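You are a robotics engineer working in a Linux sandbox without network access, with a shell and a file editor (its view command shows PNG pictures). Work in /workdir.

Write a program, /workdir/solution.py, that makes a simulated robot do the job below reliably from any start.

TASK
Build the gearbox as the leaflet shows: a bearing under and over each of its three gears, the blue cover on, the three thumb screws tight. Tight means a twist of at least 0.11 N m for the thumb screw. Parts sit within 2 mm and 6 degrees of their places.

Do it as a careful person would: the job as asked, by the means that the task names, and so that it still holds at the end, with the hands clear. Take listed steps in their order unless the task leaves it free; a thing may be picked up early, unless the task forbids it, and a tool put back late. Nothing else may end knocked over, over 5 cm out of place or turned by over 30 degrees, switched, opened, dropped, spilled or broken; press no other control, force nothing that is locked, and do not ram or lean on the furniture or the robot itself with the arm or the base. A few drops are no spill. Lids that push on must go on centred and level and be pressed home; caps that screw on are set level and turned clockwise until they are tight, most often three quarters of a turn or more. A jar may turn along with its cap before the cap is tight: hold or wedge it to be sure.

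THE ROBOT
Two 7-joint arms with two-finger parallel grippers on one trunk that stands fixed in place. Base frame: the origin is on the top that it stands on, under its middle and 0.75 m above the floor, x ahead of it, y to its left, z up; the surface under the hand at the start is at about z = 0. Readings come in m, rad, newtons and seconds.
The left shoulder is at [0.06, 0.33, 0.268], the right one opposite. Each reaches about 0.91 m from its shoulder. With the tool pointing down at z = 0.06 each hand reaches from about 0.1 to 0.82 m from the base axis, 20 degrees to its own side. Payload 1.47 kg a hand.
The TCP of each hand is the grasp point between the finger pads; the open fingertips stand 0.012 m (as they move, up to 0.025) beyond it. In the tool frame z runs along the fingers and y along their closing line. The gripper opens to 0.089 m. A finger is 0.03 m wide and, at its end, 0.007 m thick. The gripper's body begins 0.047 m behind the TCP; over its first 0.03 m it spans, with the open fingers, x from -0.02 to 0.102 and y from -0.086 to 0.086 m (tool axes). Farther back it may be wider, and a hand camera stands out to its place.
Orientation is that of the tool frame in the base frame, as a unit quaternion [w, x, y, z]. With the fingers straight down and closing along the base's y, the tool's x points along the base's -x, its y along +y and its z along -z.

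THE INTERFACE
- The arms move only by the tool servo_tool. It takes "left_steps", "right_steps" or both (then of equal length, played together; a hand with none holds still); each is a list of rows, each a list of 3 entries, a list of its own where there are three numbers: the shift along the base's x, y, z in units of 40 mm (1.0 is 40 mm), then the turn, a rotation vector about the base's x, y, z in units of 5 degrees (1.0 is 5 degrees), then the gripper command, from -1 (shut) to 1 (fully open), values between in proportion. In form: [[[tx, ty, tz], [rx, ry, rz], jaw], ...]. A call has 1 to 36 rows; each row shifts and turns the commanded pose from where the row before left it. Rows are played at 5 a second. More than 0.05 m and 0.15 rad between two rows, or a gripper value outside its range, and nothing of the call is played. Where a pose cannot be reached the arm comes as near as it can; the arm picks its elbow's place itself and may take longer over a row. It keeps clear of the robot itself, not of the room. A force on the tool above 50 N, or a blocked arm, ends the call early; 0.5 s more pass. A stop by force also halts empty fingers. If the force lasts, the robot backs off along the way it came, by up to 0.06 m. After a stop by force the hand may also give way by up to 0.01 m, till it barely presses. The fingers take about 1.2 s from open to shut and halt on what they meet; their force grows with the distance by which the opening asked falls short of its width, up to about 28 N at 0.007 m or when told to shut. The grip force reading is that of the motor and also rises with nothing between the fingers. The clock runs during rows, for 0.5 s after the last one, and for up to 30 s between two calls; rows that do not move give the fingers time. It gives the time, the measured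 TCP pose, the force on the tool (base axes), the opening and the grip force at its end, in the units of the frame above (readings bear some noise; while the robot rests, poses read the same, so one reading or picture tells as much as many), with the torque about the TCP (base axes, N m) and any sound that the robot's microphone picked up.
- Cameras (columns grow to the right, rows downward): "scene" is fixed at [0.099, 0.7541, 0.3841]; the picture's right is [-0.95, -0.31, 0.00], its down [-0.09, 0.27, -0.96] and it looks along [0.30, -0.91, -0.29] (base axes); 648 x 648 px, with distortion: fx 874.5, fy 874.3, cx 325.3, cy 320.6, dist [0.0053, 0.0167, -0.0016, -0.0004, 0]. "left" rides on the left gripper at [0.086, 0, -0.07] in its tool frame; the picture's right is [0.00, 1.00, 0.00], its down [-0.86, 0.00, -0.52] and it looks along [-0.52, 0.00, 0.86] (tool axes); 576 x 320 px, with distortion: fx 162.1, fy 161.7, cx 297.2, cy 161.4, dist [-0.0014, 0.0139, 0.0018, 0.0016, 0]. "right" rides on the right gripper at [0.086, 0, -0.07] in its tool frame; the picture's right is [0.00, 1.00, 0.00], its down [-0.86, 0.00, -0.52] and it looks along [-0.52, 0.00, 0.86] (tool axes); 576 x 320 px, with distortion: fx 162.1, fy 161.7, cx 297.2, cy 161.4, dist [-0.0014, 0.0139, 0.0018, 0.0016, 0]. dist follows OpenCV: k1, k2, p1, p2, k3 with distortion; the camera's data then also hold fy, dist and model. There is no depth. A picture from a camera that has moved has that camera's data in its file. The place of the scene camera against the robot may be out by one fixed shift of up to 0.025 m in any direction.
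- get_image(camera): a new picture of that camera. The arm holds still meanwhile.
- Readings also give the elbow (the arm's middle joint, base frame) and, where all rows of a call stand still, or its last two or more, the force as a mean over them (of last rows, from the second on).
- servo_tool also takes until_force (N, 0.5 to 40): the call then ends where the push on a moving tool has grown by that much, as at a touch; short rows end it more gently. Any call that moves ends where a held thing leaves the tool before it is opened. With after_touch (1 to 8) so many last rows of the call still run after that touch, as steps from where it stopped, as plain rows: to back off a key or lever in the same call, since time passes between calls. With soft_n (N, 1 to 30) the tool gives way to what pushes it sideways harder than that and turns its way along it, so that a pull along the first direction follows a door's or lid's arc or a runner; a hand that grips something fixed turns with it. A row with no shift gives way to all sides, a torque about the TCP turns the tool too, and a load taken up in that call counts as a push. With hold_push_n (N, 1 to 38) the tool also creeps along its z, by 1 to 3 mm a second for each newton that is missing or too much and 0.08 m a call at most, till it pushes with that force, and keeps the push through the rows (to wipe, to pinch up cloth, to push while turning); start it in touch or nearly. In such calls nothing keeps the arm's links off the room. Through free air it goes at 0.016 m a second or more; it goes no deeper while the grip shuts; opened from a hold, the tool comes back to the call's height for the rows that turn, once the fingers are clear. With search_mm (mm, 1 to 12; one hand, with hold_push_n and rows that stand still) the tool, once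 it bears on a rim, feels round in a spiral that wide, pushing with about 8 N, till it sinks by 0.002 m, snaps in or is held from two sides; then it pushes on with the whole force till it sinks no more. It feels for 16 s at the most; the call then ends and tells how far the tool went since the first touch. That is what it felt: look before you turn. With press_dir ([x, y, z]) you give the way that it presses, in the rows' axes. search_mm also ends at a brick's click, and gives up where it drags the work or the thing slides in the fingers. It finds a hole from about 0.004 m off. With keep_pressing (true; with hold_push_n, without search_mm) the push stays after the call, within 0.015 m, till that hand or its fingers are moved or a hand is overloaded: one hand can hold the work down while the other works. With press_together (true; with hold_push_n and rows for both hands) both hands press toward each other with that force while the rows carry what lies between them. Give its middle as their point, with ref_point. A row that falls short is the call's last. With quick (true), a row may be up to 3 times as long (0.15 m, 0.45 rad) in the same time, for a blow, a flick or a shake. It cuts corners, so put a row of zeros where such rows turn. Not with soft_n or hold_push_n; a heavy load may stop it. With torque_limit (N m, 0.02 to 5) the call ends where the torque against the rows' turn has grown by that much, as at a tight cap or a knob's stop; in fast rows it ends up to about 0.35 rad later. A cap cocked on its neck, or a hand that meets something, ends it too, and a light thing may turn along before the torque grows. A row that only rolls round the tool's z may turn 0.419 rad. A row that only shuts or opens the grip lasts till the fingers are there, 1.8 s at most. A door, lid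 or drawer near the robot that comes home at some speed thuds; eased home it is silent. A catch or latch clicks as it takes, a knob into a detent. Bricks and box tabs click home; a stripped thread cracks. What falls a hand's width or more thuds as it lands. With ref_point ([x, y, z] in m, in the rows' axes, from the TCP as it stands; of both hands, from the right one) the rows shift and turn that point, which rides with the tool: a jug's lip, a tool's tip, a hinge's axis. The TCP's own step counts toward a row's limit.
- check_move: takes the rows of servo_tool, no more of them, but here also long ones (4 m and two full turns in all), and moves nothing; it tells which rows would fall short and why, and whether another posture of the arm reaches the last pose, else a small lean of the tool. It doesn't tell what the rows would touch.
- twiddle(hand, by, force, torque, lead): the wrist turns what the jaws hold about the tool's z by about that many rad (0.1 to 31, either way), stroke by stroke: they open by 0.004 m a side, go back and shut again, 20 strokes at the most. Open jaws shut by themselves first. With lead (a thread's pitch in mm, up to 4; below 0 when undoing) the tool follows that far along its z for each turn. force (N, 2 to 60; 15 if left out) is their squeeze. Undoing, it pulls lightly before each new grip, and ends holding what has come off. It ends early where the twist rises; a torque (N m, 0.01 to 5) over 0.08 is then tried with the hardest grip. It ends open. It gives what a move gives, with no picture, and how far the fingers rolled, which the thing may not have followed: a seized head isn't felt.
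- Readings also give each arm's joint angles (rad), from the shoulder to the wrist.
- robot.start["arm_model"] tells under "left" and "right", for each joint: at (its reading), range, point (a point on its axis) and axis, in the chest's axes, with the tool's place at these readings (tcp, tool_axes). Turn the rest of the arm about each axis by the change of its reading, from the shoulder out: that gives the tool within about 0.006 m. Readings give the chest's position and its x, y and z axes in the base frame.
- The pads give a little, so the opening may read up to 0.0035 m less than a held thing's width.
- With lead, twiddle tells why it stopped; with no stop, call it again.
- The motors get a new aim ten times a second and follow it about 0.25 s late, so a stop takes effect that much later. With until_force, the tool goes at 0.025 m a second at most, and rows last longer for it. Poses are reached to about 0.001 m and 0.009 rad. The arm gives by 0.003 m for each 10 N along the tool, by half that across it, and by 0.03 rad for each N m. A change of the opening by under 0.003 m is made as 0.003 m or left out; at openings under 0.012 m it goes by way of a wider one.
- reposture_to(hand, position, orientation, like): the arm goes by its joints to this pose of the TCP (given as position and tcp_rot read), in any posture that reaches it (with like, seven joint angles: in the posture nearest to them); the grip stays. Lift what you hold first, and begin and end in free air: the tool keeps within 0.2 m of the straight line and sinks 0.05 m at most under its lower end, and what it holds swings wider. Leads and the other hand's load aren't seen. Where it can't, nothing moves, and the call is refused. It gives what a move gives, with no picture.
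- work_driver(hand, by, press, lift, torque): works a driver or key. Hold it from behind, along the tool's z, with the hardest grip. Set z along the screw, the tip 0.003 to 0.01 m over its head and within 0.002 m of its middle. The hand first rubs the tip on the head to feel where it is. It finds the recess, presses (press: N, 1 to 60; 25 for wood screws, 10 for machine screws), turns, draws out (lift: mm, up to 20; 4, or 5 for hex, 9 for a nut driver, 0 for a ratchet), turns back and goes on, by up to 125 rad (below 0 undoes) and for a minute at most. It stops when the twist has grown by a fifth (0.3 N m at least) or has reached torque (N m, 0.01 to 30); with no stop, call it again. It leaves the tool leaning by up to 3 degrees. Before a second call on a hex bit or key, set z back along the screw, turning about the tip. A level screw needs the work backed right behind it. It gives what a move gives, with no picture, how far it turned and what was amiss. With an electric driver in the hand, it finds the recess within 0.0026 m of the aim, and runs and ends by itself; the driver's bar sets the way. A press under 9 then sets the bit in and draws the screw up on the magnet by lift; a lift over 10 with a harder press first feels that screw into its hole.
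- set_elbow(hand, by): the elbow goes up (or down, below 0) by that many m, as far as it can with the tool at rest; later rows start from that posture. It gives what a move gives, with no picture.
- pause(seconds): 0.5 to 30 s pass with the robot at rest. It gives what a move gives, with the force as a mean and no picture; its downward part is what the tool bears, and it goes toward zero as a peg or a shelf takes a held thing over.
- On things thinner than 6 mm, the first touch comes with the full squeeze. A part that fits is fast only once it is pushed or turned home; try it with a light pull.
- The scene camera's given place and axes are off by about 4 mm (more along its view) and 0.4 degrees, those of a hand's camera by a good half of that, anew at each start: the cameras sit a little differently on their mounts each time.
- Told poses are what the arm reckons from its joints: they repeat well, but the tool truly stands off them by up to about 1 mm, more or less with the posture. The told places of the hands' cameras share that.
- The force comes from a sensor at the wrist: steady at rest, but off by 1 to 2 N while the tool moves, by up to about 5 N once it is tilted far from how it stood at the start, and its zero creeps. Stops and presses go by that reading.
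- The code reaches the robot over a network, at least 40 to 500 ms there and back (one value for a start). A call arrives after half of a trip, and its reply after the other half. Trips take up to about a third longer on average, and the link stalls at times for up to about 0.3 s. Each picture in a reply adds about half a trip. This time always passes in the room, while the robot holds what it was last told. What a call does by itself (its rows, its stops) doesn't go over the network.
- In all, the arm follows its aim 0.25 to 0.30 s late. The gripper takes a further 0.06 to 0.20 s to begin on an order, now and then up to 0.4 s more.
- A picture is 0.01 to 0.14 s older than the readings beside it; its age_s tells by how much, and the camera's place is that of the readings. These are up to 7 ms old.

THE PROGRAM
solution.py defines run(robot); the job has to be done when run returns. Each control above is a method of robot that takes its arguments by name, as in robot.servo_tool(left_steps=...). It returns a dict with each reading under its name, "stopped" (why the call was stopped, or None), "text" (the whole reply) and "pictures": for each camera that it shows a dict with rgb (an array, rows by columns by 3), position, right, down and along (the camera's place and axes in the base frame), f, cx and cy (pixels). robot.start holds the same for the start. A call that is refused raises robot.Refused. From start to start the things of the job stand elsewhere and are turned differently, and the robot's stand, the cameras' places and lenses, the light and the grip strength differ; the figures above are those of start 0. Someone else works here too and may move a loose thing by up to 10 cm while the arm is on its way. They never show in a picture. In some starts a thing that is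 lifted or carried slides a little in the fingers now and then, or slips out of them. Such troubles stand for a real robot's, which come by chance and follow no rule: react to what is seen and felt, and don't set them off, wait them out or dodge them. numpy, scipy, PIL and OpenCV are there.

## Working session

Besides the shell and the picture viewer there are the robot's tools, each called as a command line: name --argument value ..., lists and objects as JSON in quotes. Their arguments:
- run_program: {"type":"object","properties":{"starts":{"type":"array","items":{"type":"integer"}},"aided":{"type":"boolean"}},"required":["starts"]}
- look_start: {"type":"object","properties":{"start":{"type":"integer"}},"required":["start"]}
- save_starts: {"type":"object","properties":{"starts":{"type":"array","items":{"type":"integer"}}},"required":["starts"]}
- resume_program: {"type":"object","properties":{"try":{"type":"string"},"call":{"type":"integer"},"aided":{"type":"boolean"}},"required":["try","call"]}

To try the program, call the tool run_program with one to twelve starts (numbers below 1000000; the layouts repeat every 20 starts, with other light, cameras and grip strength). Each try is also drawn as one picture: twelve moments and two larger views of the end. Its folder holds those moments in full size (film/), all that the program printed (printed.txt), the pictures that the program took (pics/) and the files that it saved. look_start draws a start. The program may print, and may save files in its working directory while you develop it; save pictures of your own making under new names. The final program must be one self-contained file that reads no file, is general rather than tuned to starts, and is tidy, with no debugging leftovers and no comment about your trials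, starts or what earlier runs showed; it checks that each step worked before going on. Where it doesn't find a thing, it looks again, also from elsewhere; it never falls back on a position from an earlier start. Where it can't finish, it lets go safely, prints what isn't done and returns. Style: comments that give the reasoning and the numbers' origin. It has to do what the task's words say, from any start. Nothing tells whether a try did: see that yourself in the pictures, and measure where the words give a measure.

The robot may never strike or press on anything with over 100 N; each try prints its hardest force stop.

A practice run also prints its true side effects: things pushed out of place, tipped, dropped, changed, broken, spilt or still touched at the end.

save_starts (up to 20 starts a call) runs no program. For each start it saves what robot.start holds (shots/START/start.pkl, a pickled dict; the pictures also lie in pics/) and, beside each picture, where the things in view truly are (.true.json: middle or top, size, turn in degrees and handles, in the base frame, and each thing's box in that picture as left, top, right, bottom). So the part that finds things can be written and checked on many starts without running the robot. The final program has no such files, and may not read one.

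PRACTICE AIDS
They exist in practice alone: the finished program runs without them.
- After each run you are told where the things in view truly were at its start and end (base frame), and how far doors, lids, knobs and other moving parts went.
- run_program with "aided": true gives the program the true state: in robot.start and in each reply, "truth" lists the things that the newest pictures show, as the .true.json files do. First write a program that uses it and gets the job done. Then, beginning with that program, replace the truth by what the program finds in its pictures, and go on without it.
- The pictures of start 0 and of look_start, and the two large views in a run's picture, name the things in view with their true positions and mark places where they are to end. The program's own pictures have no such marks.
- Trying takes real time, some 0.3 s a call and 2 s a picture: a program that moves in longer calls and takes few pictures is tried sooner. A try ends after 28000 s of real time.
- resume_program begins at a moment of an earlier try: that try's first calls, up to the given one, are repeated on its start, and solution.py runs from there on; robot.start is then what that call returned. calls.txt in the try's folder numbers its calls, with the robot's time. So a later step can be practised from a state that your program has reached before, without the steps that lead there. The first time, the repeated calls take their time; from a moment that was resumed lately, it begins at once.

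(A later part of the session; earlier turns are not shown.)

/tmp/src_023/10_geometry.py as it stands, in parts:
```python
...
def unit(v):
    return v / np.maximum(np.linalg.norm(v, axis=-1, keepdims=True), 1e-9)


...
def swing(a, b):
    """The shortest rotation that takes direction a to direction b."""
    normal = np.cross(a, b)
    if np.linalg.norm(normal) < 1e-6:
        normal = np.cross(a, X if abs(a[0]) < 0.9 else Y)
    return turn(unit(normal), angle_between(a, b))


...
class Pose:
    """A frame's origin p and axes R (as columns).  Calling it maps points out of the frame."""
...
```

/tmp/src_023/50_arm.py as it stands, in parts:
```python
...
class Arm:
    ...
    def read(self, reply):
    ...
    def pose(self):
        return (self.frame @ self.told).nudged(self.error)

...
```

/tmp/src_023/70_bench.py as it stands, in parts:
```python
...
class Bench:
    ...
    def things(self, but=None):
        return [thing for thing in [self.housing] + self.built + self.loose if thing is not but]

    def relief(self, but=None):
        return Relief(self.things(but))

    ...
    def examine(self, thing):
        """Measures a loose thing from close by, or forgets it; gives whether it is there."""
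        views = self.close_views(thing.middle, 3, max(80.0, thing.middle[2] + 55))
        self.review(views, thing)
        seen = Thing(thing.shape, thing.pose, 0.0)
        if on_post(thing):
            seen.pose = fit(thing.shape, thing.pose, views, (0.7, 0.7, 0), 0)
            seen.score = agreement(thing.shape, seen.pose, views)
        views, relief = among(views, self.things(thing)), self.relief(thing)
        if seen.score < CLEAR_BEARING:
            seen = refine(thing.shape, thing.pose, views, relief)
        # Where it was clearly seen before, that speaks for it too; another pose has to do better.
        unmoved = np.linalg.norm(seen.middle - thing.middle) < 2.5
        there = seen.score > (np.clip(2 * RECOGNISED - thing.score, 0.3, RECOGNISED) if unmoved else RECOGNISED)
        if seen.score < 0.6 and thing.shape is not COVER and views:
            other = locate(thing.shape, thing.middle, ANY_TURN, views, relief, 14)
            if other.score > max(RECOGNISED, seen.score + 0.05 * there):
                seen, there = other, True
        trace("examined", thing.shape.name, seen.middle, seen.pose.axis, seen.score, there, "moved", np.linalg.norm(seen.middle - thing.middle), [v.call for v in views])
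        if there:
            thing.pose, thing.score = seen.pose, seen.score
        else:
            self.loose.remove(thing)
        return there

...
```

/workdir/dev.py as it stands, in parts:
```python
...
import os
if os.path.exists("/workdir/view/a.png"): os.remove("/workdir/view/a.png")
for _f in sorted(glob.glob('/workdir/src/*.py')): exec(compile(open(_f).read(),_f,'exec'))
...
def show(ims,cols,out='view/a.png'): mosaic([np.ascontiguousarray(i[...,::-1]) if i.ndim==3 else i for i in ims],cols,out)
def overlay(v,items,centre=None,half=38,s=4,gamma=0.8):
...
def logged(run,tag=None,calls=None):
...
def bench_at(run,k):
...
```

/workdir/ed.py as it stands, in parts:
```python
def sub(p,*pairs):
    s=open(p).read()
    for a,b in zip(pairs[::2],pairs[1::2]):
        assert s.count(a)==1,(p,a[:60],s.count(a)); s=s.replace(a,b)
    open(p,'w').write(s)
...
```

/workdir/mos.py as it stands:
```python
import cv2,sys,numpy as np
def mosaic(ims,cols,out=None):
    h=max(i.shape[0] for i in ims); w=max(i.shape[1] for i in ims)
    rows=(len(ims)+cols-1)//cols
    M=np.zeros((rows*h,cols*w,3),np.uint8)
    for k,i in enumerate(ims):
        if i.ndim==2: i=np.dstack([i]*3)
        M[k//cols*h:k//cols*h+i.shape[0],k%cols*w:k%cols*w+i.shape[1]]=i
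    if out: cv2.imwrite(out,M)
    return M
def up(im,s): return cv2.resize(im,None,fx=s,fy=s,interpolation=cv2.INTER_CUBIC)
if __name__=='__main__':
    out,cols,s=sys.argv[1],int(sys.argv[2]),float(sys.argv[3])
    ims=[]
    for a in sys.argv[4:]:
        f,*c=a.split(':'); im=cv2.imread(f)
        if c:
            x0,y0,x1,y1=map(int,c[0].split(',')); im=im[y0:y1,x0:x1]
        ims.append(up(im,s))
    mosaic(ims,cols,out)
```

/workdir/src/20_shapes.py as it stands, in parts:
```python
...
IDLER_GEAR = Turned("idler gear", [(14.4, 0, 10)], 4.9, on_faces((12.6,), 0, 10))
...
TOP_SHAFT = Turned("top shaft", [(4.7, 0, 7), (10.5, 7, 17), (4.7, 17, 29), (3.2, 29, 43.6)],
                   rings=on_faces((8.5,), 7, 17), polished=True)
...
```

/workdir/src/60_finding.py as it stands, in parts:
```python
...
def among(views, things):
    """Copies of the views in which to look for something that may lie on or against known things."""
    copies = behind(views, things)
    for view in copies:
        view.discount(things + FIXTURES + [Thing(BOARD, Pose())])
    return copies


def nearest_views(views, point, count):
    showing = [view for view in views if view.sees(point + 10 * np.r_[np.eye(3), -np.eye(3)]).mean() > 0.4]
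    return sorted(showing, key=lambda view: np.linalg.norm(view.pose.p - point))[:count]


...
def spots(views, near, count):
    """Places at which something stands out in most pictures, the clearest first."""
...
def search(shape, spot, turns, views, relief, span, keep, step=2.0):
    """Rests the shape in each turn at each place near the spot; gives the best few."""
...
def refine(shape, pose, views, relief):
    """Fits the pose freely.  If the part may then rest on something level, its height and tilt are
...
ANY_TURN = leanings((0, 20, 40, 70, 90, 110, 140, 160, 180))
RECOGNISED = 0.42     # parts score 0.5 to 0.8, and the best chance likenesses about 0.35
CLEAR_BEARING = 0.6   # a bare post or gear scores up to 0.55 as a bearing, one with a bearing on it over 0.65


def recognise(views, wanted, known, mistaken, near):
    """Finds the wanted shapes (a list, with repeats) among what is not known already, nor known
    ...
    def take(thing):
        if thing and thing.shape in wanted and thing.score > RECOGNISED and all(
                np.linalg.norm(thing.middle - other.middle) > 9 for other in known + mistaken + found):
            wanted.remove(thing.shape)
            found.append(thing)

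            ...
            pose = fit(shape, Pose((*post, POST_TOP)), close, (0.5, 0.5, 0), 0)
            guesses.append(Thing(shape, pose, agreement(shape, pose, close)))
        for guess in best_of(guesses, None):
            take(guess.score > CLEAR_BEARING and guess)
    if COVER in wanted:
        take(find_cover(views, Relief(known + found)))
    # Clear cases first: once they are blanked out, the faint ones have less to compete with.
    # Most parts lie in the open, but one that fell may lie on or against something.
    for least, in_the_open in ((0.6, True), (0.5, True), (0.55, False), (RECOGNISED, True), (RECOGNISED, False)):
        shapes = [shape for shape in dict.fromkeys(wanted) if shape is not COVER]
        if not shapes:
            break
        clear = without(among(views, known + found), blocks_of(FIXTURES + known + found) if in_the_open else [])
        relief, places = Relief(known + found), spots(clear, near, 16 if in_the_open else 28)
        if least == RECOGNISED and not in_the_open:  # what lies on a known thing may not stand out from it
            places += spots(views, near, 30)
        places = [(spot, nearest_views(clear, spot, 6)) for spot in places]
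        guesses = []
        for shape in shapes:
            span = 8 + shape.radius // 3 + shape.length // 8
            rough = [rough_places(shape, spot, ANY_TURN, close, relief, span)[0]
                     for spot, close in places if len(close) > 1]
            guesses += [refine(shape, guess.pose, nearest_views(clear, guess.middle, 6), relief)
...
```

```bash
cd /workdir && cat > /tmp/e2.py <<'EOF'
import sys; sys.path.insert(0,'/workdir')
from ed import sub
sub('src/60_finding.py',
'''RECOGNISED = 0.42     # parts score 0.5 to 0.8, and the best chance likenesses about 0.35
''','''RECOGNISED = 0.42     # parts score 0.5 to 0.8, and the best chance likenesses about 0.35
FAINT = 0.25          # from afar, a dark part on a dark ground scores no better than those
''',
'''        if thing and thing.shape in wanted and thing.score > RECOGNISED and all(
                np.linalg.norm(thing.middle - other.middle) > 9 for other in known + mistaken + found):
''','''        if thing and thing.shape in wanted and thing.score > FAINT and all(
                np.linalg.norm(thing.middle - other.middle) > 9
                for other in known + found + [other for other in mistaken if other.shape is thing.shape]):
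''',
'''    for least, in_the_open in ((0.6, True), (0.5, True), (0.55, False), (RECOGNISED, True), (RECOGNISED, False)):
''','''    # What is missing from the whole bench has to be somewhere, so there the faintest trace counts.
    rounds = [(0.6, True), (0.5, True), (0.55, False), (RECOGNISED, True), (RECOGNISED, False)]
    for least, in_the_open in rounds + [(FAINT, False)] * (near is None):
''',
'''        if least == RECOGNISED and not in_the_open:''','''        if least <= RECOGNISED and not in_the_open:''')
EOF
python3 /tmp/e2.py; cat > /tmp/t6.py <<'EOF'
exec(open("/workdir/dev.py").read())
def test(run,k,shape,calls,near=None,drop=False):
    b=bench_at(run,k)
    if drop: b.loose=[t for t in b.loose if t.shape is not shape]
    V=logged(run,calls=range(calls[0],calls[1]+1)); t0=time.time()
    print(run,calls,[(t.middle,t.pose.axis,round(t.score,2)) for t in recognise(V,[shape],b.things(),[],near)],'%.0fs'%(time.time()-t0),flush=True)
    return b,V
for c in ((37,146),(168,252),(263,346),(357,445)): test('023_start118',0,IDLER_GEAR,c)
test('023_start110',5,TOP_SHAFT,(609,624),np.array([-22.8,287,109]),drop=True)
for c in ((644,728),(741,824),(835,921)): test('023_start110',5,TOP_SHAFT,c,drop=True)
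EOF
python3 /tmp/t6.py
```

```text
023_start118 (37, 146) [(array([-151.22,  199.69,   11.83]), array([ 0.7 , -0.01, -0.71]), 0.4)] 55s
023_start118 (168, 252) [(array([-151.41,  198.98,   11.16]), array([-0.7 , -0.02,  0.72]), 0.32)] 54s
023_start118 (263, 346) [] 54s
023_start118 (357, 445) [] 47s
023_start110 (609, 624) [(array([-48.53, 269.8 ,  13.69]), array([-0.8 , -0.53,  0.28]), 0.44)] 23s
023_start110 (644, 728) [(array([ 28.68, 338.33,   8.86]), array([-0.96, -0.05, -0.26]), 0.39)] 66s
023_start110 (741, 824) [(array([ 28.16, 338.56,   8.86]), array([-0.96, -0.08, -0.26]), 0.43)] 27s
023_start110 (835, 921) [(array([ 28.36, 337.15,   8.86]), array([-0.96, -0.1 , -0.26]), 0.35)] 54s
```

```bash
cd /workdir && cat > /tmp/t7.py <<'EOF'
exec(open("/workdir/dev.py").read())
ims=[]
b=bench_at('023_start118',0)
ax=unit(np.array([0.7,0,-0.71])); pose=Pose((-151.2,199.7,11.8),swing(Z,ax))@Pose(-IDLER_GEAR.middle)
for c in ((37,146),(263,346),(357,445)):
    V=logged('023_start118',calls=range(c[0],c[1]+1))
    clear=among(V,b.things())
    nv=nearest_views(clear,pose(IDLER_GEAR.middle),6)
    t=refine(IDLER_GEAR,pose,nv,b.relief()); print(c,t.middle,t.pose.axis,t.score,[round(np.linalg.norm(v.pose.p-t.middle)) for v in nv])
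    P=spots(clear,None,28); print([ (i,p) for i,p in enumerate(P) if np.linalg.norm((p-t.middle)[:2])<25])
    ims+=[overlay(v,[(IDLER_GEAR,t.pose)],half=25,s=4,gamma=0.6) for v in nv]+[np.zeros((204,204,3),np.uint8)]*(6-len(nv))
b=bench_at('023_start110',5); b.loose=[t for t in b.loose if t.shape is not TOP_SHAFT]
V=logged('023_start110',calls=range(644,729)); clear=among(V,b.things())
ax=unit(np.array([-0.96,-0.05,-0.26])); pose=Pose((28.7,338.3,8.9),swing(Z,ax))@Pose(-TOP_SHAFT.middle)
nv=nearest_views(clear,pose(TOP_SHAFT.middle),6)
ims+=[overlay(v,[(TOP_SHAFT,pose)],half=25,s=4,gamma=0.6) for v in nv]
show(ims,6)
EOF
python3 /tmp/t7.py
```

```text
(37, 146) [-151.29  199.66   11.74] [ 0.7  -0.01 -0.71] 0.3480196850417291 [190, 199, 236, 261, 267, 296]
[(11, array([-134.,  184.,   23.])), (14, array([-154.,  198.,    7.])), (17, array([-146.,  190.,   23.]))]
(263, 346) [-151.59  199.83   11.79] [ 0.67 -0.   -0.74] 0.25006523371076517 [185, 197, 206, 304, 313, 320]
[(16, array([-132.,  198.,   23.])), (20, array([-156.,  196.,    7.])), (24, array([-154.,  210.,    7.]))]
(357, 445) [-151.52  200.06   12.27] [ 0.66  0.03 -0.75] 0.3709488804236676 [252, 269, 305, 358, 422]
[(8, array([-154.,  200.,    7.])), (17, array([-148.,  194.,   23.]))]
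```

View /workdir/view/a.png

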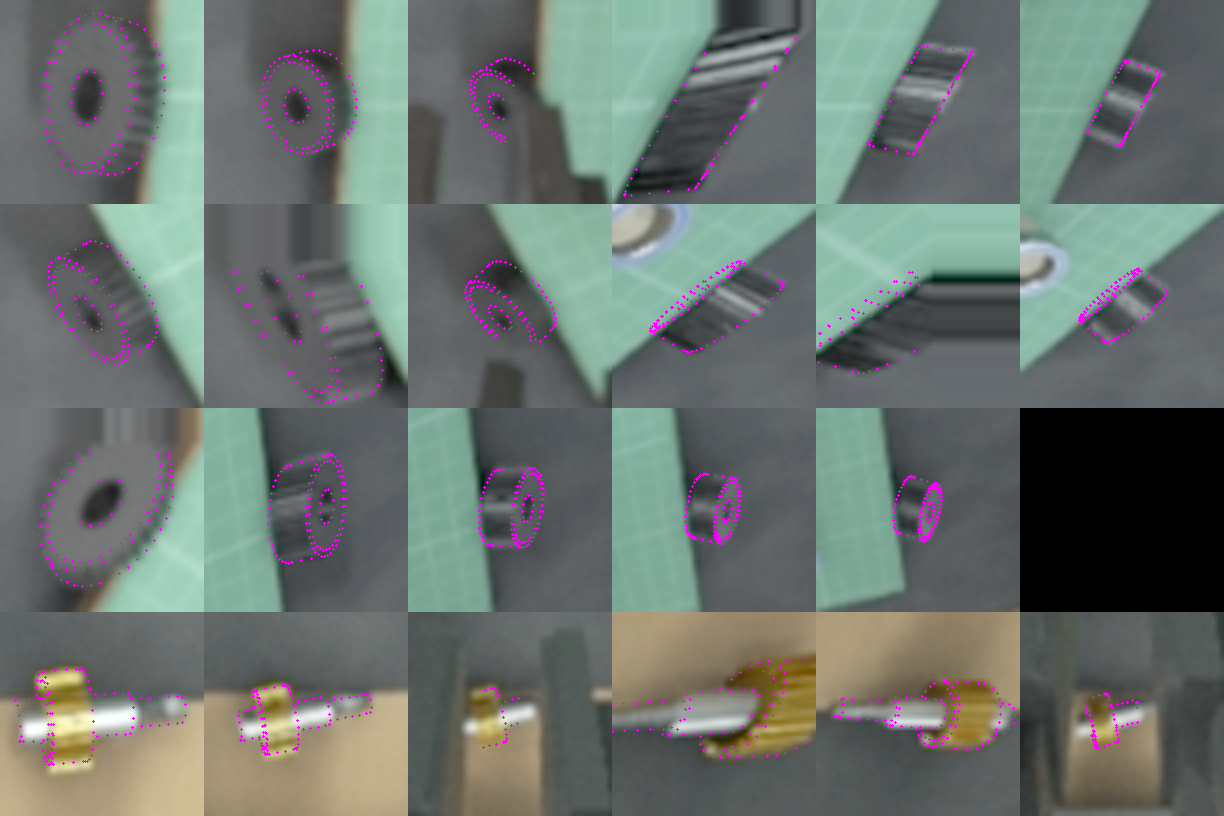

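```bash
cd /workdir && grep -h "examined.*False" runs/0{17,18,19,20,21,22,23}_*/trace.txt | cut -d' ' -f3- | cut -c1-150; echo; grep -h "examined.*True" runs/0{17,18,19,20,21,22,23}_*/trace.txt | python3 -c "
import sys,re
L=[(float(re.search(r'\] (-?[\d.]+) True',l).group(1)),l.strip()[:150]) for l in sys.stdin]
for s,l in sorted(L)[:25]: print(l)"
```

```text
examined thumb screw [13.54 63.68 52.81] [-0.14 -0.46  0.88] 0.09 False moved 1.91 [1289, 1292, 1295]
examined thumb screw [-104.2   229.59   25.63] [-0.5   0.86  0.03] -0.01 False moved 2.73 [155, 158, 161]
examined top shaft [-47.74 266.75  13.16] [-0.82 -0.52  0.25] -0.31 False moved 3.16 [627, 630, 633]
examined idler shaft [ -88.64 -111.15   27.79] [-0.41 -0.56 -0.72] -0.4 False moved 0.92 [386, 389, 396]

#176 t225 examined thumb screw [ 18.53 182.51  24.  ] [-0.64  0.77  0.  ] 0.38 True moved 0.41 [170, 173, 176]
#686 t1072 examined idler shaft [  3.85 -16.15  37.01] [-0.03 -0.01 -1.  ] 0.41 True moved 0.52 [680, 683, 686]
#1004 t1596 examined top shaft [65.4  35.03 24.86] [-0.05 -0.96 -0.26] 0.42 True moved 0.11 [998, 1001, 1004]
#173 t276 examined thumb screw [-34.39 142.28  23.94] [-0.49  0.87  0.  ] 0.42 True moved 0.16 [167, 170, 173]
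#833 t1168 examined top shaft [100.23  79.69  24.86] [ 0.49 -0.83 -0.26] 0.42 True moved 0.23 [827, 830, 833]
#695 t891 examined large bearing [-84.34 130.35  19.19] [-0.28  0.14 -0.95] 0.43 True moved 1.68 [689, 692, 695]
#768 t983 examined large bearing [-85.67 129.27  17.75] [-0.05 -0.02  1.  ] 0.43 True moved 3.16 [762, 765, 768]
#806 t1125 examined top shaft [99.84 41.28 24.86] [ 0.49 -0.83 -0.26] 0.43 True moved 0.57 [800, 803, 806]
#941 t1494 examined top shaft [65.32 35.3  24.86] [-0.05 -0.96 -0.26] 0.43 True moved 0.51 [935, 938, 941]
#950 t1509 examined top shaft [65.36 34.88 24.86] [-0.05 -0.96 -0.26] 0.43 True moved 0.42 [944, 947, 950]
#995 t1581 examined top shaft [65.3  35.08 24.86] [-0.05 -0.96 -0.26] 0.43 True moved 0.1 [989, 992, 995]
#1148 t1766 examined thumb screw [-34.35 142.21  23.93] [-0.49  0.87 -0.  ] 0.44 True moved 0.08 [1142, 1145, 1148]
#1805 t2546 examined thumb screw [ 5.9  60.05 56.92] [-0.35 -0.23  0.91] 0.44 True moved 2.18 [1799, 1802, 1805]
#196 t309 examined thumb screw [-129.5   -33.23   23.99] [ 0.22 -0.98  0.  ] 0.44 True moved 0.25 [190, 193, 196]
#742 t1025 examined top shaft [100.35 -39.3   24.86] [ 0.54 -0.8  -0.26] 0.44 True moved 0.86 [736, 739, 742]
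#772 t1073 examined top shaft [100.27   0.36  24.86] [ 0.5  -0.83 -0.26] 0.44 True moved 0.74 [766, 769, 772]
#777 t994 examined large bearing [-85.5  131.36  19.5 ] [0. 0. 1.] 0.44 True moved 2.73 [771, 774, 777]
#905 t1439 examined top shaft [65.3  34.9  24.86] [-0.05 -0.96 -0.26] 0.44 True moved 0.3 [899, 902, 905]
#914 t1451 examined top shaft [65.31 34.83 24.86] [-0.03 -0.96 -0.26] 0.44 True moved 0.08 [908, 911, 914]
#923 t1466 examined top shaft [65.28 34.82 24.86] [-0.05 -0.96 -0.26] 0.44 True moved 0.03 [917, 920, 923]
#977 t1552 examined top shaft [65.28 34.99 24.86] [-0.04 -0.96 -0.26] 0.44 True moved 0.39 [971, 974, 977]
#986 t1566 examined top shaft [65.36 35.01 24.86] [-0.05 -0.96 -0.26] 0.44 True moved 0.08 [980, 983, 986]
#959 t1523 examined top shaft [65.19 34.72 24.86] [-0.05 -0.96 -0.26] 0.45 True moved 0.23 [953, 956, 959]
#968 t1538 examined top shaft [65.64 34.86 24.86] [-0.02 -0.96 -0.26] 0.45 True moved 0.47 [962, 965, 968]
#716 t984 examined top shaft [100.32 -79.8   24.86] [ 0.45 -0.85 -0.26] 0.46 True moved 0.81 [710, 713, 716]
```

```bash
cd /workdir && cat > /tmp/e3.py <<'EOF'
import sys; sys.path.insert(0,'/workdir')
from ed import sub
sub('src/70_bench.py',
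'''        # Where it was clearly seen before, that speaks for it too; another pose has to do better.
''','''        # A chance likeness does not come back in new pictures; another pose has to do better.
''',
'''(np.clip(2 * RECOGNISED - thing.score, 0.3, RECOGNISED) if unmoved else RECOGNISED)''','''(FAINT if unmoved else RECOGNISED)''')
sub('src/60_finding.py','FAINT = 0.25 ','FAINT = 0.27 ')
EOF
python3 /tmp/e3.py; ./build.sh exp/parts.py
```

```text
2248 solution.py
```

run_program --starts '[118,204,218,200,212,210]'

```text
start 118: the program ran to its end; ended at 2265 s after 1221 calls; force stops 0; side effects: none; picture: runs/024_start118/film.png
truly, at the start (base frame, m): large bearing middle [0.265, 0.155, 0.028], turned -90.0 degrees; large bearing middle [0.265, 0.215, 0.028], turned -90.0 degrees; small bearing middle [0.265, -0.1, 0.028], turned -90.0 degrees; small bearing middle [0.265, -0.15, 0.028], turned -90.0 degrees; small bearing middle [0.325, -0.1, 0.028], turned -90.0 degrees; small bearing middle [0.325, -0.15, 0.028], turned -90.0 degrees; differential gear middle [0.195, 0.029, 0.02], turned 175.0 degrees; idler shaft middle [0.169, -0.049, 0.012], turned -131.0 degrees; idler gear middle [0.199, 0.225, 0.013], turned 140.0 degrees; top shaft middle [0.416, -0.015, 0.038], turned -146.0 degrees; gearbox cover middle [0.412, -0.142, 0.032], turned 89.0 degrees; thumb screw middle [0.407, 0.149, 0.024], turned 169.0 degrees; thumb screw middle [0.385, 0.292, 0.015], turned 79.0 degrees; thumb screw middle [0.315, 0.181, 0.024], turned -89.0 degrees; gearbox leaflet middle [0.618, -0.027, 0.133], turned -90.0 degrees; lower gearbox half middle [0.35, 0.031, 0.023], turned -90.0 degrees
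truly, at the end (base frame, m): differential gear middle [0.351, 0.054, 0.036], turned -112.0 degrees; top shaft middle [0.348, -0.01, 0.042], turned -148.0 degrees; gearbox cover middle [0.349, 0.032, 0.045], turned -93.0 degrees; thumb screw middle [0.352, 0.091, 0.04], turned 131.0 degrees; thumb screw middle [0.381, -0.006, 0.04], turned -25.0 degrees; thumb screw middle [0.315, -0.003, 0.04], turned 163.0 degrees; gear grease tub middle [0.61, -0.52, 0.015], turned -85.0 degrees; copper grease tub middle [0.595, -0.585, 0.015], turned -100.0 degrees
Trying again: the idler gear has moved
Trying again: the fingers did not close on the thumb screw as they should
The gearbox is built, and its three screws are tight.
calls 1221 sim 2264.6 wall 3680 cpu 139 {'servo_tool': 2004, 'get_image': 122, 'check_move': 84, 'reposture_to': 46, 'twiddle': 1228}

start 204: the program ran to its end; ended at 2028 s after 1294 calls; force stops 0; side effects: none; picture: runs/024_start204/film.png
truly, at the start (base frame, m): large bearing middle [0.265, 0.055, 0.028], turned -90.0 degrees; large bearing middle [0.265, 0.115, 0.028], turned -90.0 degrees; small bearing middle [0.265, -0.2, 0.028], turned -90.0 degrees; small bearing middle [0.265, -0.25, 0.028], turned -90.0 degrees; small bearing middle [0.325, -0.2, 0.028], turned -90.0 degrees; small bearing middle [0.325, -0.25, 0.028], turned -90.0 degrees; differential gear middle [0.331, 0.078, 0.033], turned 50.0 degrees; idler shaft middle [0.422, -0.097, 0.028], turned 132.0 degrees; idler gear middle [0.35, 0.157, 0.021], turned 119.0 degrees; top shaft middle [0.472, 0.203, 0.022], turned -18.0 degrees; gearbox cover middle [0.414, -0.325, 0.032], turned -64.0 degrees; thumb screw middle [0.187, -0.06, 0.008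], turned -135.0 degrees; thumb screw middle [0.164, 0.062, 0.008], turned 76.0 degrees; thumb screw middle [0.197, -0.116, 0.014], turned -169.0 degrees; lower gearbox half middle [0.35, -0.069, 0.023], turned -90.0 degrees; gearbox parts board middle [0.35, -0.075, 0.015], turned -90.0 degrees
truly, at the end (base frame, m): large bearing middle [0.351, -0.047, 0.04], turned -92.0 degrees; small bearing middle [0.349, -0.11, 0.039], turned -78.0 degrees; small bearing middle [0.349, -0.11, 0.022], turned -77.0 degrees; small bearing middle [0.35, -0.086, 0.04], turned -62.0 degrees; differential gear middle [0.35, -0.047, 0.036], turned 33.0 degrees; idler shaft middle [0.35, -0.086, 0.031], turned 130.0 degrees; idler gear middle [0.35, -0.086, 0.031], turned 132.0 degrees; top shaft middle [0.349, -0.11, 0.042], turned -65.0 degrees; gearbox cover middle [0.35, -0.069, 0.045], turned -91.0 degrees; thumb screw middle [0.316, -0.104, 0.04], turned 148.0 degrees; thumb screw middle [0.382, -0.106, 0.04], turned 90.0 degrees; thumb screw middle [0.352, -0.009, 0.04], turned -16.0 degrees; gear grease tub middle [0.61, -0.62, 0.015], turned -85.0 degrees
Trying again: the small bearing slipped out of the fingers
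Trying again: the thumb screw has moved
Trying again: the thumb screw had to be dragged
The gearbox is built, and its three screws are tight.
calls 1294 sim 2027.5 wall 2974 cpu 122 {'servo_tool': 1432, 'get_image': 111, 'check_move': 98, 'reposture_to': 44, 'twiddle': 1092}

start 218: the program ran to its end; ended at 1824 s after 1127 calls; force stops 0; side effects: none; picture: runs/024_start218/film.png
truly, at the start (base frame, m): large bearing middle [0.265, 0.155, 0.028], turned -90.0 degrees; large bearing middle [0.265, 0.215, 0.028], turned -90.0 degrees; small bearing middle [0.265, -0.1, 0.028], turned -90.0 degrees; small bearing middle [0.265, -0.15, 0.028], turned -90.0 degrees; small bearing middle [0.325, -0.1, 0.028], turned -90.0 degrees; small bearing middle [0.325, -0.15, 0.028], turned -90.0 degrees; differential gear middle [0.195, 0.029, 0.02], turned 175.0 degrees; idler gear middle [0.199, 0.225, 0.013], turned 140.0 degrees; top shaft middle [0.416, -0.015, 0.038], turned -146.0 degrees; gearbox cover middle [0.412, -0.142, 0.032], turned 89.0 degrees; thumb screw middle [0.407, 0.149, 0.024], turned 169.0 degrees; thumb screw middle [0.385, 0.292, 0.015], turned 79.0 degrees; thumb screw middle [0.315, 0.181, 0.024], turned -89.0 degrees; lower gearbox half middle [0.35, 0.031, 0.023], turned -90.0 degrees; gearbox parts board middle [0.35, 0.025, 0.015], turned -90.0 degrees; gearbox leaflet middle [0.618, -0.027, 0.133], turned -90.0 degrees
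truly, at the end (base frame, m): differential gear middle [0.351, 0.054, 0.036], turned -111.0 degrees; gearbox cover middle [0.349, 0.032, 0.045], turned -92.0 degrees; thumb screw middle [0.352, 0.092, 0.04], turned -170.0 degrees; thumb screw middle [0.381, -0.006, 0.04], turned 37.0 degrees; thumb screw middle [0.315, -0.003, 0.04], turned 164.0 degrees; gear grease tub middle [0.61, -0.52, 0.015], turned -85.0 degrees; copper grease tub middle [0.595, -0.585, 0.015], turned -100.0 degrees
The gearbox is built, and its three screws are tight.
calls 1127 sim 1823.7 wall 3092 cpu 154 {'servo_tool': 1483, 'get_image': 86, 'check_move': 43, 'reposture_to': 33, 'twiddle': 1214}

start 200: the program ran to its end; ended at 1801 s after 1105 calls; force stops 0; side effects: none; picture: runs/024_start200/film.png
truly, at the start (base frame, m): large bearing middle [0.265, 0.055, 0.028], turned -90.0 degrees; large bearing middle [0.265, 0.115, 0.028], turned -90.0 degrees; small bearing middle [0.265, -0.2, 0.028], turned -90.0 degrees; small bearing middle [0.265, -0.25, 0.028], turned -90.0 degrees; small bearing middle [0.325, -0.2, 0.028], turned -90.0 degrees; small bearing middle [0.325, -0.25, 0.028], turned -90.0 degrees; differential gear middle [0.188, -0.126, 0.018], turned 156.0 degrees; idler shaft middle [0.446, 0.173, 0.028], turned 145.0 degrees; idler gear middle [0.176, 0.089, 0.005], turned -77.0 degrees; top shaft middle [0.258, 0.207, 0.022], turned -151.0 degrees; gearbox cover middle [0.423, -0.217, 0.032], turned -5.0 degrees; thumb screw middle [0.302, 0.134, 0.024], turned -113.0 degrees; thumb screw middle [0.461, 0.137, 0.024], turned -77.0 degrees; thumb screw middle [0.465, 0.049, 0.024], turned 23.0 degrees; lower gearbox half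 middle [0.35, -0.069, 0.023], turned -90.0 degrees; gearbox leaflet middle [0.617, -0.064, 0.133], turned -90.0 degrees
truly, at the end (base frame, m): large bearing middle [0.35, -0.046, 0.04], turned -43.0 degrees; small bearing middle [0.348, -0.11, 0.039], turned -74.0 degrees; small bearing middle [0.349, -0.086, 0.04], turned -55.0 degrees; differential gear middle [0.35, -0.047, 0.036], turned -114.0 degrees; idler shaft middle [0.349, -0.086, 0.031], turned 124.0 degrees; idler gear middle [0.349, -0.086, 0.031], turned -124.0 degrees; top shaft middle [0.348, -0.11, 0.042], turned 178.0 degrees; gearbox cover middle [0.35, -0.068, 0.045], turned -92.0 degrees; thumb screw middle [0.316, -0.104, 0.04], turned 146.0 degrees; thumb screw middle [0.382, -0.106, 0.04], turned -50.0 degrees; thumb screw middle [0.352, -0.009, 0.04], turned 97.0 degrees; gear grease tub middle [0.61, -0.62, 0.015], turned -85.0 degrees
Trying again: the large bearing slipped out of the fingers
The gearbox is built, and its three screws are tight.
calls 1105 sim 1800.9 wall 2780 cpu 101 {'servo_tool': 1303, 'get_image': 89, 'check_move': 47, 'reposture_to': 30, 'twiddle': 1129}

start 212: the program ran to its end; ended at 1801 s after 1165 calls; force stops 0; side effects: none; picture: runs/024_start212/film.png
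truly, at the start (base frame, m): large bearing middle [0.265, 0.105, 0.028], turned -90.0 degrees; large bearing middle [0.265, 0.165, 0.028], turned -90.0 degrees; small bearing middle [0.265, -0.15, 0.028], turned -90.0 degrees; small bearing middle [0.265, -0.2, 0.028], turned -90.0 degrees; small bearing middle [0.325, -0.15, 0.028], turned -90.0 degrees; small bearing middle [0.325, -0.2, 0.028], turned -90.0 degrees; differential gear middle [0.196, 0.092, 0.02], turned 104.0 degrees; idler shaft middle [0.216, -0.035, 0.028], turned -134.0 degrees; idler gear middle [0.195, 0.206, 0.005], turned -148.0 degrees; top shaft middle [0.454, 0.266, 0.022], turned 39.0 degrees; gearbox cover middle [0.422, -0.189, 0.032], turned -90.0 degrees; thumb screw middle [0.186, -0.123, 0.008], turned -64.0 degrees; thumb screw middle [0.303, 0.134, 0.024], turned -72.0 degrees; thumb screw middle [0.439, 0.2, 0.024], turned 62.0 degrees; lower gearbox half middle [0.35, -0.019, 0.023], turned -90.0 degrees; gearbox leaflet middle [0.608, -0.019, 0.133], turned -89.0 degrees
truly, at the end (base frame, m): differential gear middle [0.35, 0.003, 0.036], turned 59.0 degrees; top shaft middle [0.348, -0.06, 0.042], turned -10.0 degrees; gearbox cover middle [0.35, -0.018, 0.045], turned -93.0 degrees; thumb screw middle [0.315, -0.053, 0.04], turned 127.0 degrees; thumb screw middle [0.352, 0.041, 0.04], turned -44.0 degrees; thumb screw middle [0.381, -0.056, 0.04], turned 25.0 degrees; gear grease tub middle [0.61, -0.57, 0.015], turned -85.0 degrees; copper grease tub middle [0.595, -0.635, 0.015], turned -100.0 degrees
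The gearbox is built, and its three screws are tight.
calls 1165 sim 1800.8 wall 2796 cpu 121 {'servo_tool': 1240, 'get_image': 89, 'check_move': 46, 'reposture_to': 37, 'twiddle': 1200}

start 210: the program ran to its end; ended at 2041 s after 1077 calls; force stops 0; side effects: none; picture: runs/024_start210/film.png
truly, at the start (base frame, m): large bearing middle [0.265, 0.055, 0.028], turned -90.0 degrees; large bearing middle [0.265, 0.115, 0.028], turned -90.0 degrees; small bearing middle [0.265, -0.2, 0.028], turned -90.0 degrees; small bearing middle [0.265, -0.25, 0.028], turned -90.0 degrees; small bearing middle [0.325, -0.2, 0.028], turned -90.0 degrees; small bearing middle [0.325, -0.25, 0.028], turned -90.0 degrees; differential gear middle [0.171, 0.11, 0.017], turned -105.0 degrees; idler shaft middle [0.369, 0.125, 0.028], turned -105.0 degrees; idler gear middle [0.457, 0.178, 0.021], turned -112.0 degrees; top shaft middle [0.327, 0.212, 0.022], turned 19.0 degrees; gearbox cover middle [0.422, -0.239, 0.032], turned -90.0 degrees; thumb screw middle [0.251, 0.212, 0.008], turned -40.0 degrees; thumb screw middle [0.412, -0.102, 0.024], turned -113.0 degrees; thumb screw middle [0.432, 0.02, 0.024], turned -73.0 degrees; lower gearbox half middle [0.35, -0.069, 0.023], turned -90.0 degrees; gearbox parts board middle [0.35, -0.075, 0.015], turned -90.0 degrees
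truly, at the end (base frame, m): large bearing middle [0.351, -0.047, 0.04], turned -91.0 degrees; small bearing middle [0.349, -0.11, 0.039], turned -77.0 degrees; small bearing middle [0.349, -0.11, 0.022], turned -78.0 degrees; small bearing middle [0.35, -0.086, 0.04], turned -62.0 degrees; differential gear middle [0.351, -0.047, 0.036], turned -135.0 degrees; idler shaft middle [0.35, -0.086, 0.031], turned -121.0 degrees; idler gear middle [0.35, -0.086, 0.031], turned -144.0 degrees; top shaft middle [0.349, -0.11, 0.042], turned -13.0 degrees; gearbox cover middle [0.35, -0.069, 0.045], turned -91.0 degrees; thumb screw middle [0.382, -0.106, 0.04], turned -83.0 degrees; thumb screw middle [0.352, -0.009, 0.04], turned 128.0 degrees; thumb screw middle [0.316, -0.104, 0.04], turned -116.0 degrees; gear grease tub middle [0.61, -0.62, 0.015], turned -85.0 degrees
The gearbox is built, and its three screws are tight.
calls 1077 sim 2040.4 wall 3237 cpu 90 {'servo_tool': 1657, 'get_image': 99, 'check_move': 90, 'reposture_to': 36, 'twiddle': 1197}
```

```bash
cd /workdir; grep -n -B6 -A14 "SETBACK" runs/024_start118/trace.txt | cut -c1-200; echo ======; grep -n -B6 -A14 "SETBACK the thumb" runs/024_start204/trace.txt | cut -c1-200
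```

```text
89-#438 t661 seated top shaft [ 0.29  0.09 -0.23] 0.68
90-#438 t661 === checkpoint 6
91-#447 t674 examined idler gear [-151.74  199.41   11.75] [ 0.68 -0.02 -0.74] 0.51 True moved 0.27 [441, 444, 447]
92-#447 t674 found the idler gear [-151.74  199.41   11.75] [ 0.68 -0.02 -0.74] 0.51
93-#462 t701 plan idler gear right 5.39 0 pick [ 0. 17.]/178 place [10. 17.]/150 37.0 27 [10.    0.   16.78]
94-#464 t704 take idler gear [ 0.51 -0.46  0.  ] 0.06 0.51 True
95:#464 t704 SETBACK the idler gear has moved [-155.7   199.84   61.56]
96-#470 t713 seated top shaft [ 0.6  -0.06 -0.09] 0.67
97-#476 t720 seated differential gear [ 0.58 -0.37  0.03] 0.89
98-#482 t726 seated idler shaft [ 0.44  0.55 -0.38] 0.62
99-#491 t740 examined idler gear [-151.73  199.4    11.77] [ 0.68 -0.02 -0.74] 0.53 True moved 0.02 [485, 488, 491]
100-#491 t740 found the idler gear [-151.73  199.4    11.77] [ 0.68 -0.02 -0.74] 0.53
101-#509 t762 plan idler gear right 9.14 2 pick [ 1. 32.]/-2 place [55. -0.]/-90 37.0 27 [-10.     0.    16.78]
102-#511 t765 take idler gear [ 0.17 -0.45  0.  ] 0.62 0.53 True
103-#517 t776 gripped 26.9 [ 0.05 -0.42 -0.23] [0.4, 0.1, 0.6]
104-#533 t804 examined idler gear [-40.74  96.69  21.  ] [0. 0. 1.] 0.85 True moved 5.72 [527, 530, 533]
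105-#533 t804 found the idler gear [-40.74  96.69  21.  ] [0. 0. 1.] 0.85
106-#537 t810 plan idler gear right 0.02 0 pick [0. 0.]/-75 place [0. 0.]/-89 37.0 27 [ 0.    0.   19.28]
107-#539 t812 take idler gear [-0.01  0.69  0.  ] 0.84 0.85 True
108-#545 t822 gripped 27.2 [ 0.11 -0.33 -0.32] [0.3, 0.3, 0.4]
109-#548 t827 load idler gear 27.2 [0.68 0.72] [-0.38 -0.64  2.23] True
--
184-#846 t1309 === checkpoint 13
185-#863 t1333 examined thumb screw [ 34.63 267.15  16.34] [ 0.24  0.85 -0.47] 0.69 True moved 0.33 [857, 860, 863]
186-#863 t1333 found thumb screw 3 [ 34.63 267.15  16.34] [ 0.24  0.85 -0.47] 0.69
187-#872 t1351 plan thumb screw left 4.4 0 pick [-13.   4.]/-106 place [13. -8.]/-120 14.0 4 [ 0.    0.   23.51]
188-#874 t1354 take thumb screw [0.01 0.73 0.  ] 0.62 0.69 True
189-#880 t1364 gripped 0.0 [-0.19  0.44  0.75] [0.5, 0.4, 0.9]
190:#882 t1367 SETBACK the fingers did not close on the thumb screw as they should [ 33.8  265.9   63.56]
191-#893 t1381 seated thumb screw [ 0.15 -0.12 -0.31] 0.72
192-#899 t1388 seated thumb screw [ 0.24 -0.17 -0.43] 0.76
193-#911 t1403 examined thumb screw [ 31.   268.63  16.42] [ 0.18  0.86 -0.48] 0.67 True moved 3.93 [905, 908, 911]
194-#911 t1403 found thumb screw 3 [ 31.   268.63  16.42] [ 0.18  0.86 -0.48] 0.67
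195-#916 t1415 plan thumb screw left 3.4 0 pick [-13.   3.]/79 place [13. -8.]/60 26.0 16 [ 7.    0.   20.95]
196-#918 t1417 take thumb screw [-0.06 -0.19  0.  ] 0.78 0.67 True
197-#923 t1427 gripped 15.7 [-0.19  0.32 -0.05] [0.2, 0.0, 0.3]
198-#939 t1451 examined thumb screw [ 41.48 220.11  24.  ] [0.52 0.85 0.  ] 0.57 True moved 1.45 [933, 936, 939]
199-#939 t1451 found thumb screw 3 [ 41.48 220.11  24.  ] [0.52 0.85 0.  ] 0.57
200-#945 t1459 plan thumb screw left 3.5 0 pick [-38.  24.]/-122 place [-39.  22.]/61 26.0 16 [10.    0.   20.95]
201-#947 t1462 take thumb screw [-0.5   0.71  0.  ] 0.77 0.57 True
202-#953 t1472 gripped 15.7 [ 0.09  0.34 -0.03] [0.1, 0.1, 0.5]
203-#956 t1482 load thumb screw 15.7 [0.36 0.4 ] [-0.34  1.58  1.62] True
204-#956 t1482 housing [-0.34  0.25 29.  ] 0.76 0.83 True
======
182-#837 t1104 seated thumb screw [-0.07 -0.07 -0.61] 0.61
183-#837 t1104 === checkpoint 13
184-#850 t1118 examined thumb screw [-185.81  135.78    6.  ] [ 0.97 -0.13  0.22] 0.5 True moved 2.56 [844, 847, 850]
185-#850 t1118 found thumb screw 3 [-185.81  135.78    6.  ] [ 0.97 -0.13  0.22] 0.5
186-#859 t1130 plan thumb screw right 2.59 0 pick [ 4. 32.]/-8 place [-39.  22.]/-120 26.0 16 [-10.     0.    20.95]
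187-#861 t1133 take thumb screw [ 0.18 -0.02  0.  ] 0.01 0.5 False
188:#861 t1133 SETBACK the thumb screw has moved [-170.32  133.97   54.76]
189-#870 t1142 seated thumb screw [-0.09  0.02 -0.57] 0.74
190-#876 t1148 seated thumb screw [ 0.34 -0.2  -0.26] 0.85
191-#885 t1159 examined thumb screw [-185.66  136.27    6.  ] [ 0.96 -0.14  0.22] 0.01 False moved 0.51 [879, 882, 885]
192-#903 t1175 stock [-185.81  135.78    6.  ] 1 [888, 903] 
193-      thumb screw [-257.35  211.09    8.  ] [-0.12 -0.99  0.  ] 0.57
194-#912 t1191 examined thumb screw [-258.25  209.58    6.  ] [-0.06 -0.97  0.22] 0.54 True moved 2.66 [906, 909, 912]
195-#912 t1191 found thumb screw 3 [-258.25  209.58    6.  ] [-0.06 -0.97  0.22] 0.54
196-#912 t1191 no plan thumb screw 18 0
197-#943 t1219 no plan thumb screw 138 10
198-#973 t1237 no plan thumb screw 156 11
199-#978 t1244 drag thumb screw right 0.34 [-259.12  194.61   41.58] [0. 0.]/-120 0
200:#982 t1249 SETBACK the thumb screw had to be dragged [-258.72  194.35   63.56]
201-#991 t1259 seated thumb screw [ 0.09  0.02 -0.45] 0.68
202-#997 t1265 seated thumb screw [ 0.39  0.07 -0.08] 0.79
203-#1011 t1281 examined thumb screw [-257.89  210.67    8.  ] [-0.15 -0.99  0.  ] 0.56 True moved 2.31 [1005, 1008, 1011]
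204-#1011 t1281 found thumb screw 3 [-257.89  210.67    8.  ] [-0.15 -0.99  0.  ] 0.56
205-#1011 t1281 no plan thumb screw 12 0
206-#1038 t1309 plan thumb screw right 9.85 3 pick [0. 0.]/-8 place [0. 0.]/-30 46.0 36.0 [ 0.    0.   19.22]
207-#1040 t1312 take thumb screw [ 1.31 -0.08  0.  ] 0.65 0.56 False
208-#1048 t1322 gripped 36.0 [ 0.4  -0.37 -0.06] [0.1, 0.3, 0.3]
209-#1067 t1348 examined thumb screw [ 40.6  220.21  24.  ] [-0.52 -0.86  0.  ] 0.55 True moved 1.02 [1061, 1064, 1067]
210-#1067 t1348 found thumb screw 3 [ 40.6  220.21  24.  ] [-0.52 -0.86  0.  ] 0.55
211-#1073 t1356 plan thumb screw right 3.07 1 pick [ 39. -23.]/-121 place [32. 32.]/135 26.0 16 [-10.     0.    20.95]
212-#1075 t1358 take thumb screw [ 0.27 -0.    0.  ] 0.56 0.55 True
213-#1082 t1368 gripped 15.8 [0.11 0.14 0.27] [2.2, 0.3, 0.0]
214-#1085 t1375 load thumb screw 15.8 [0.44 0.6 ] [ 0.01 -0.83 -0.21] True
```

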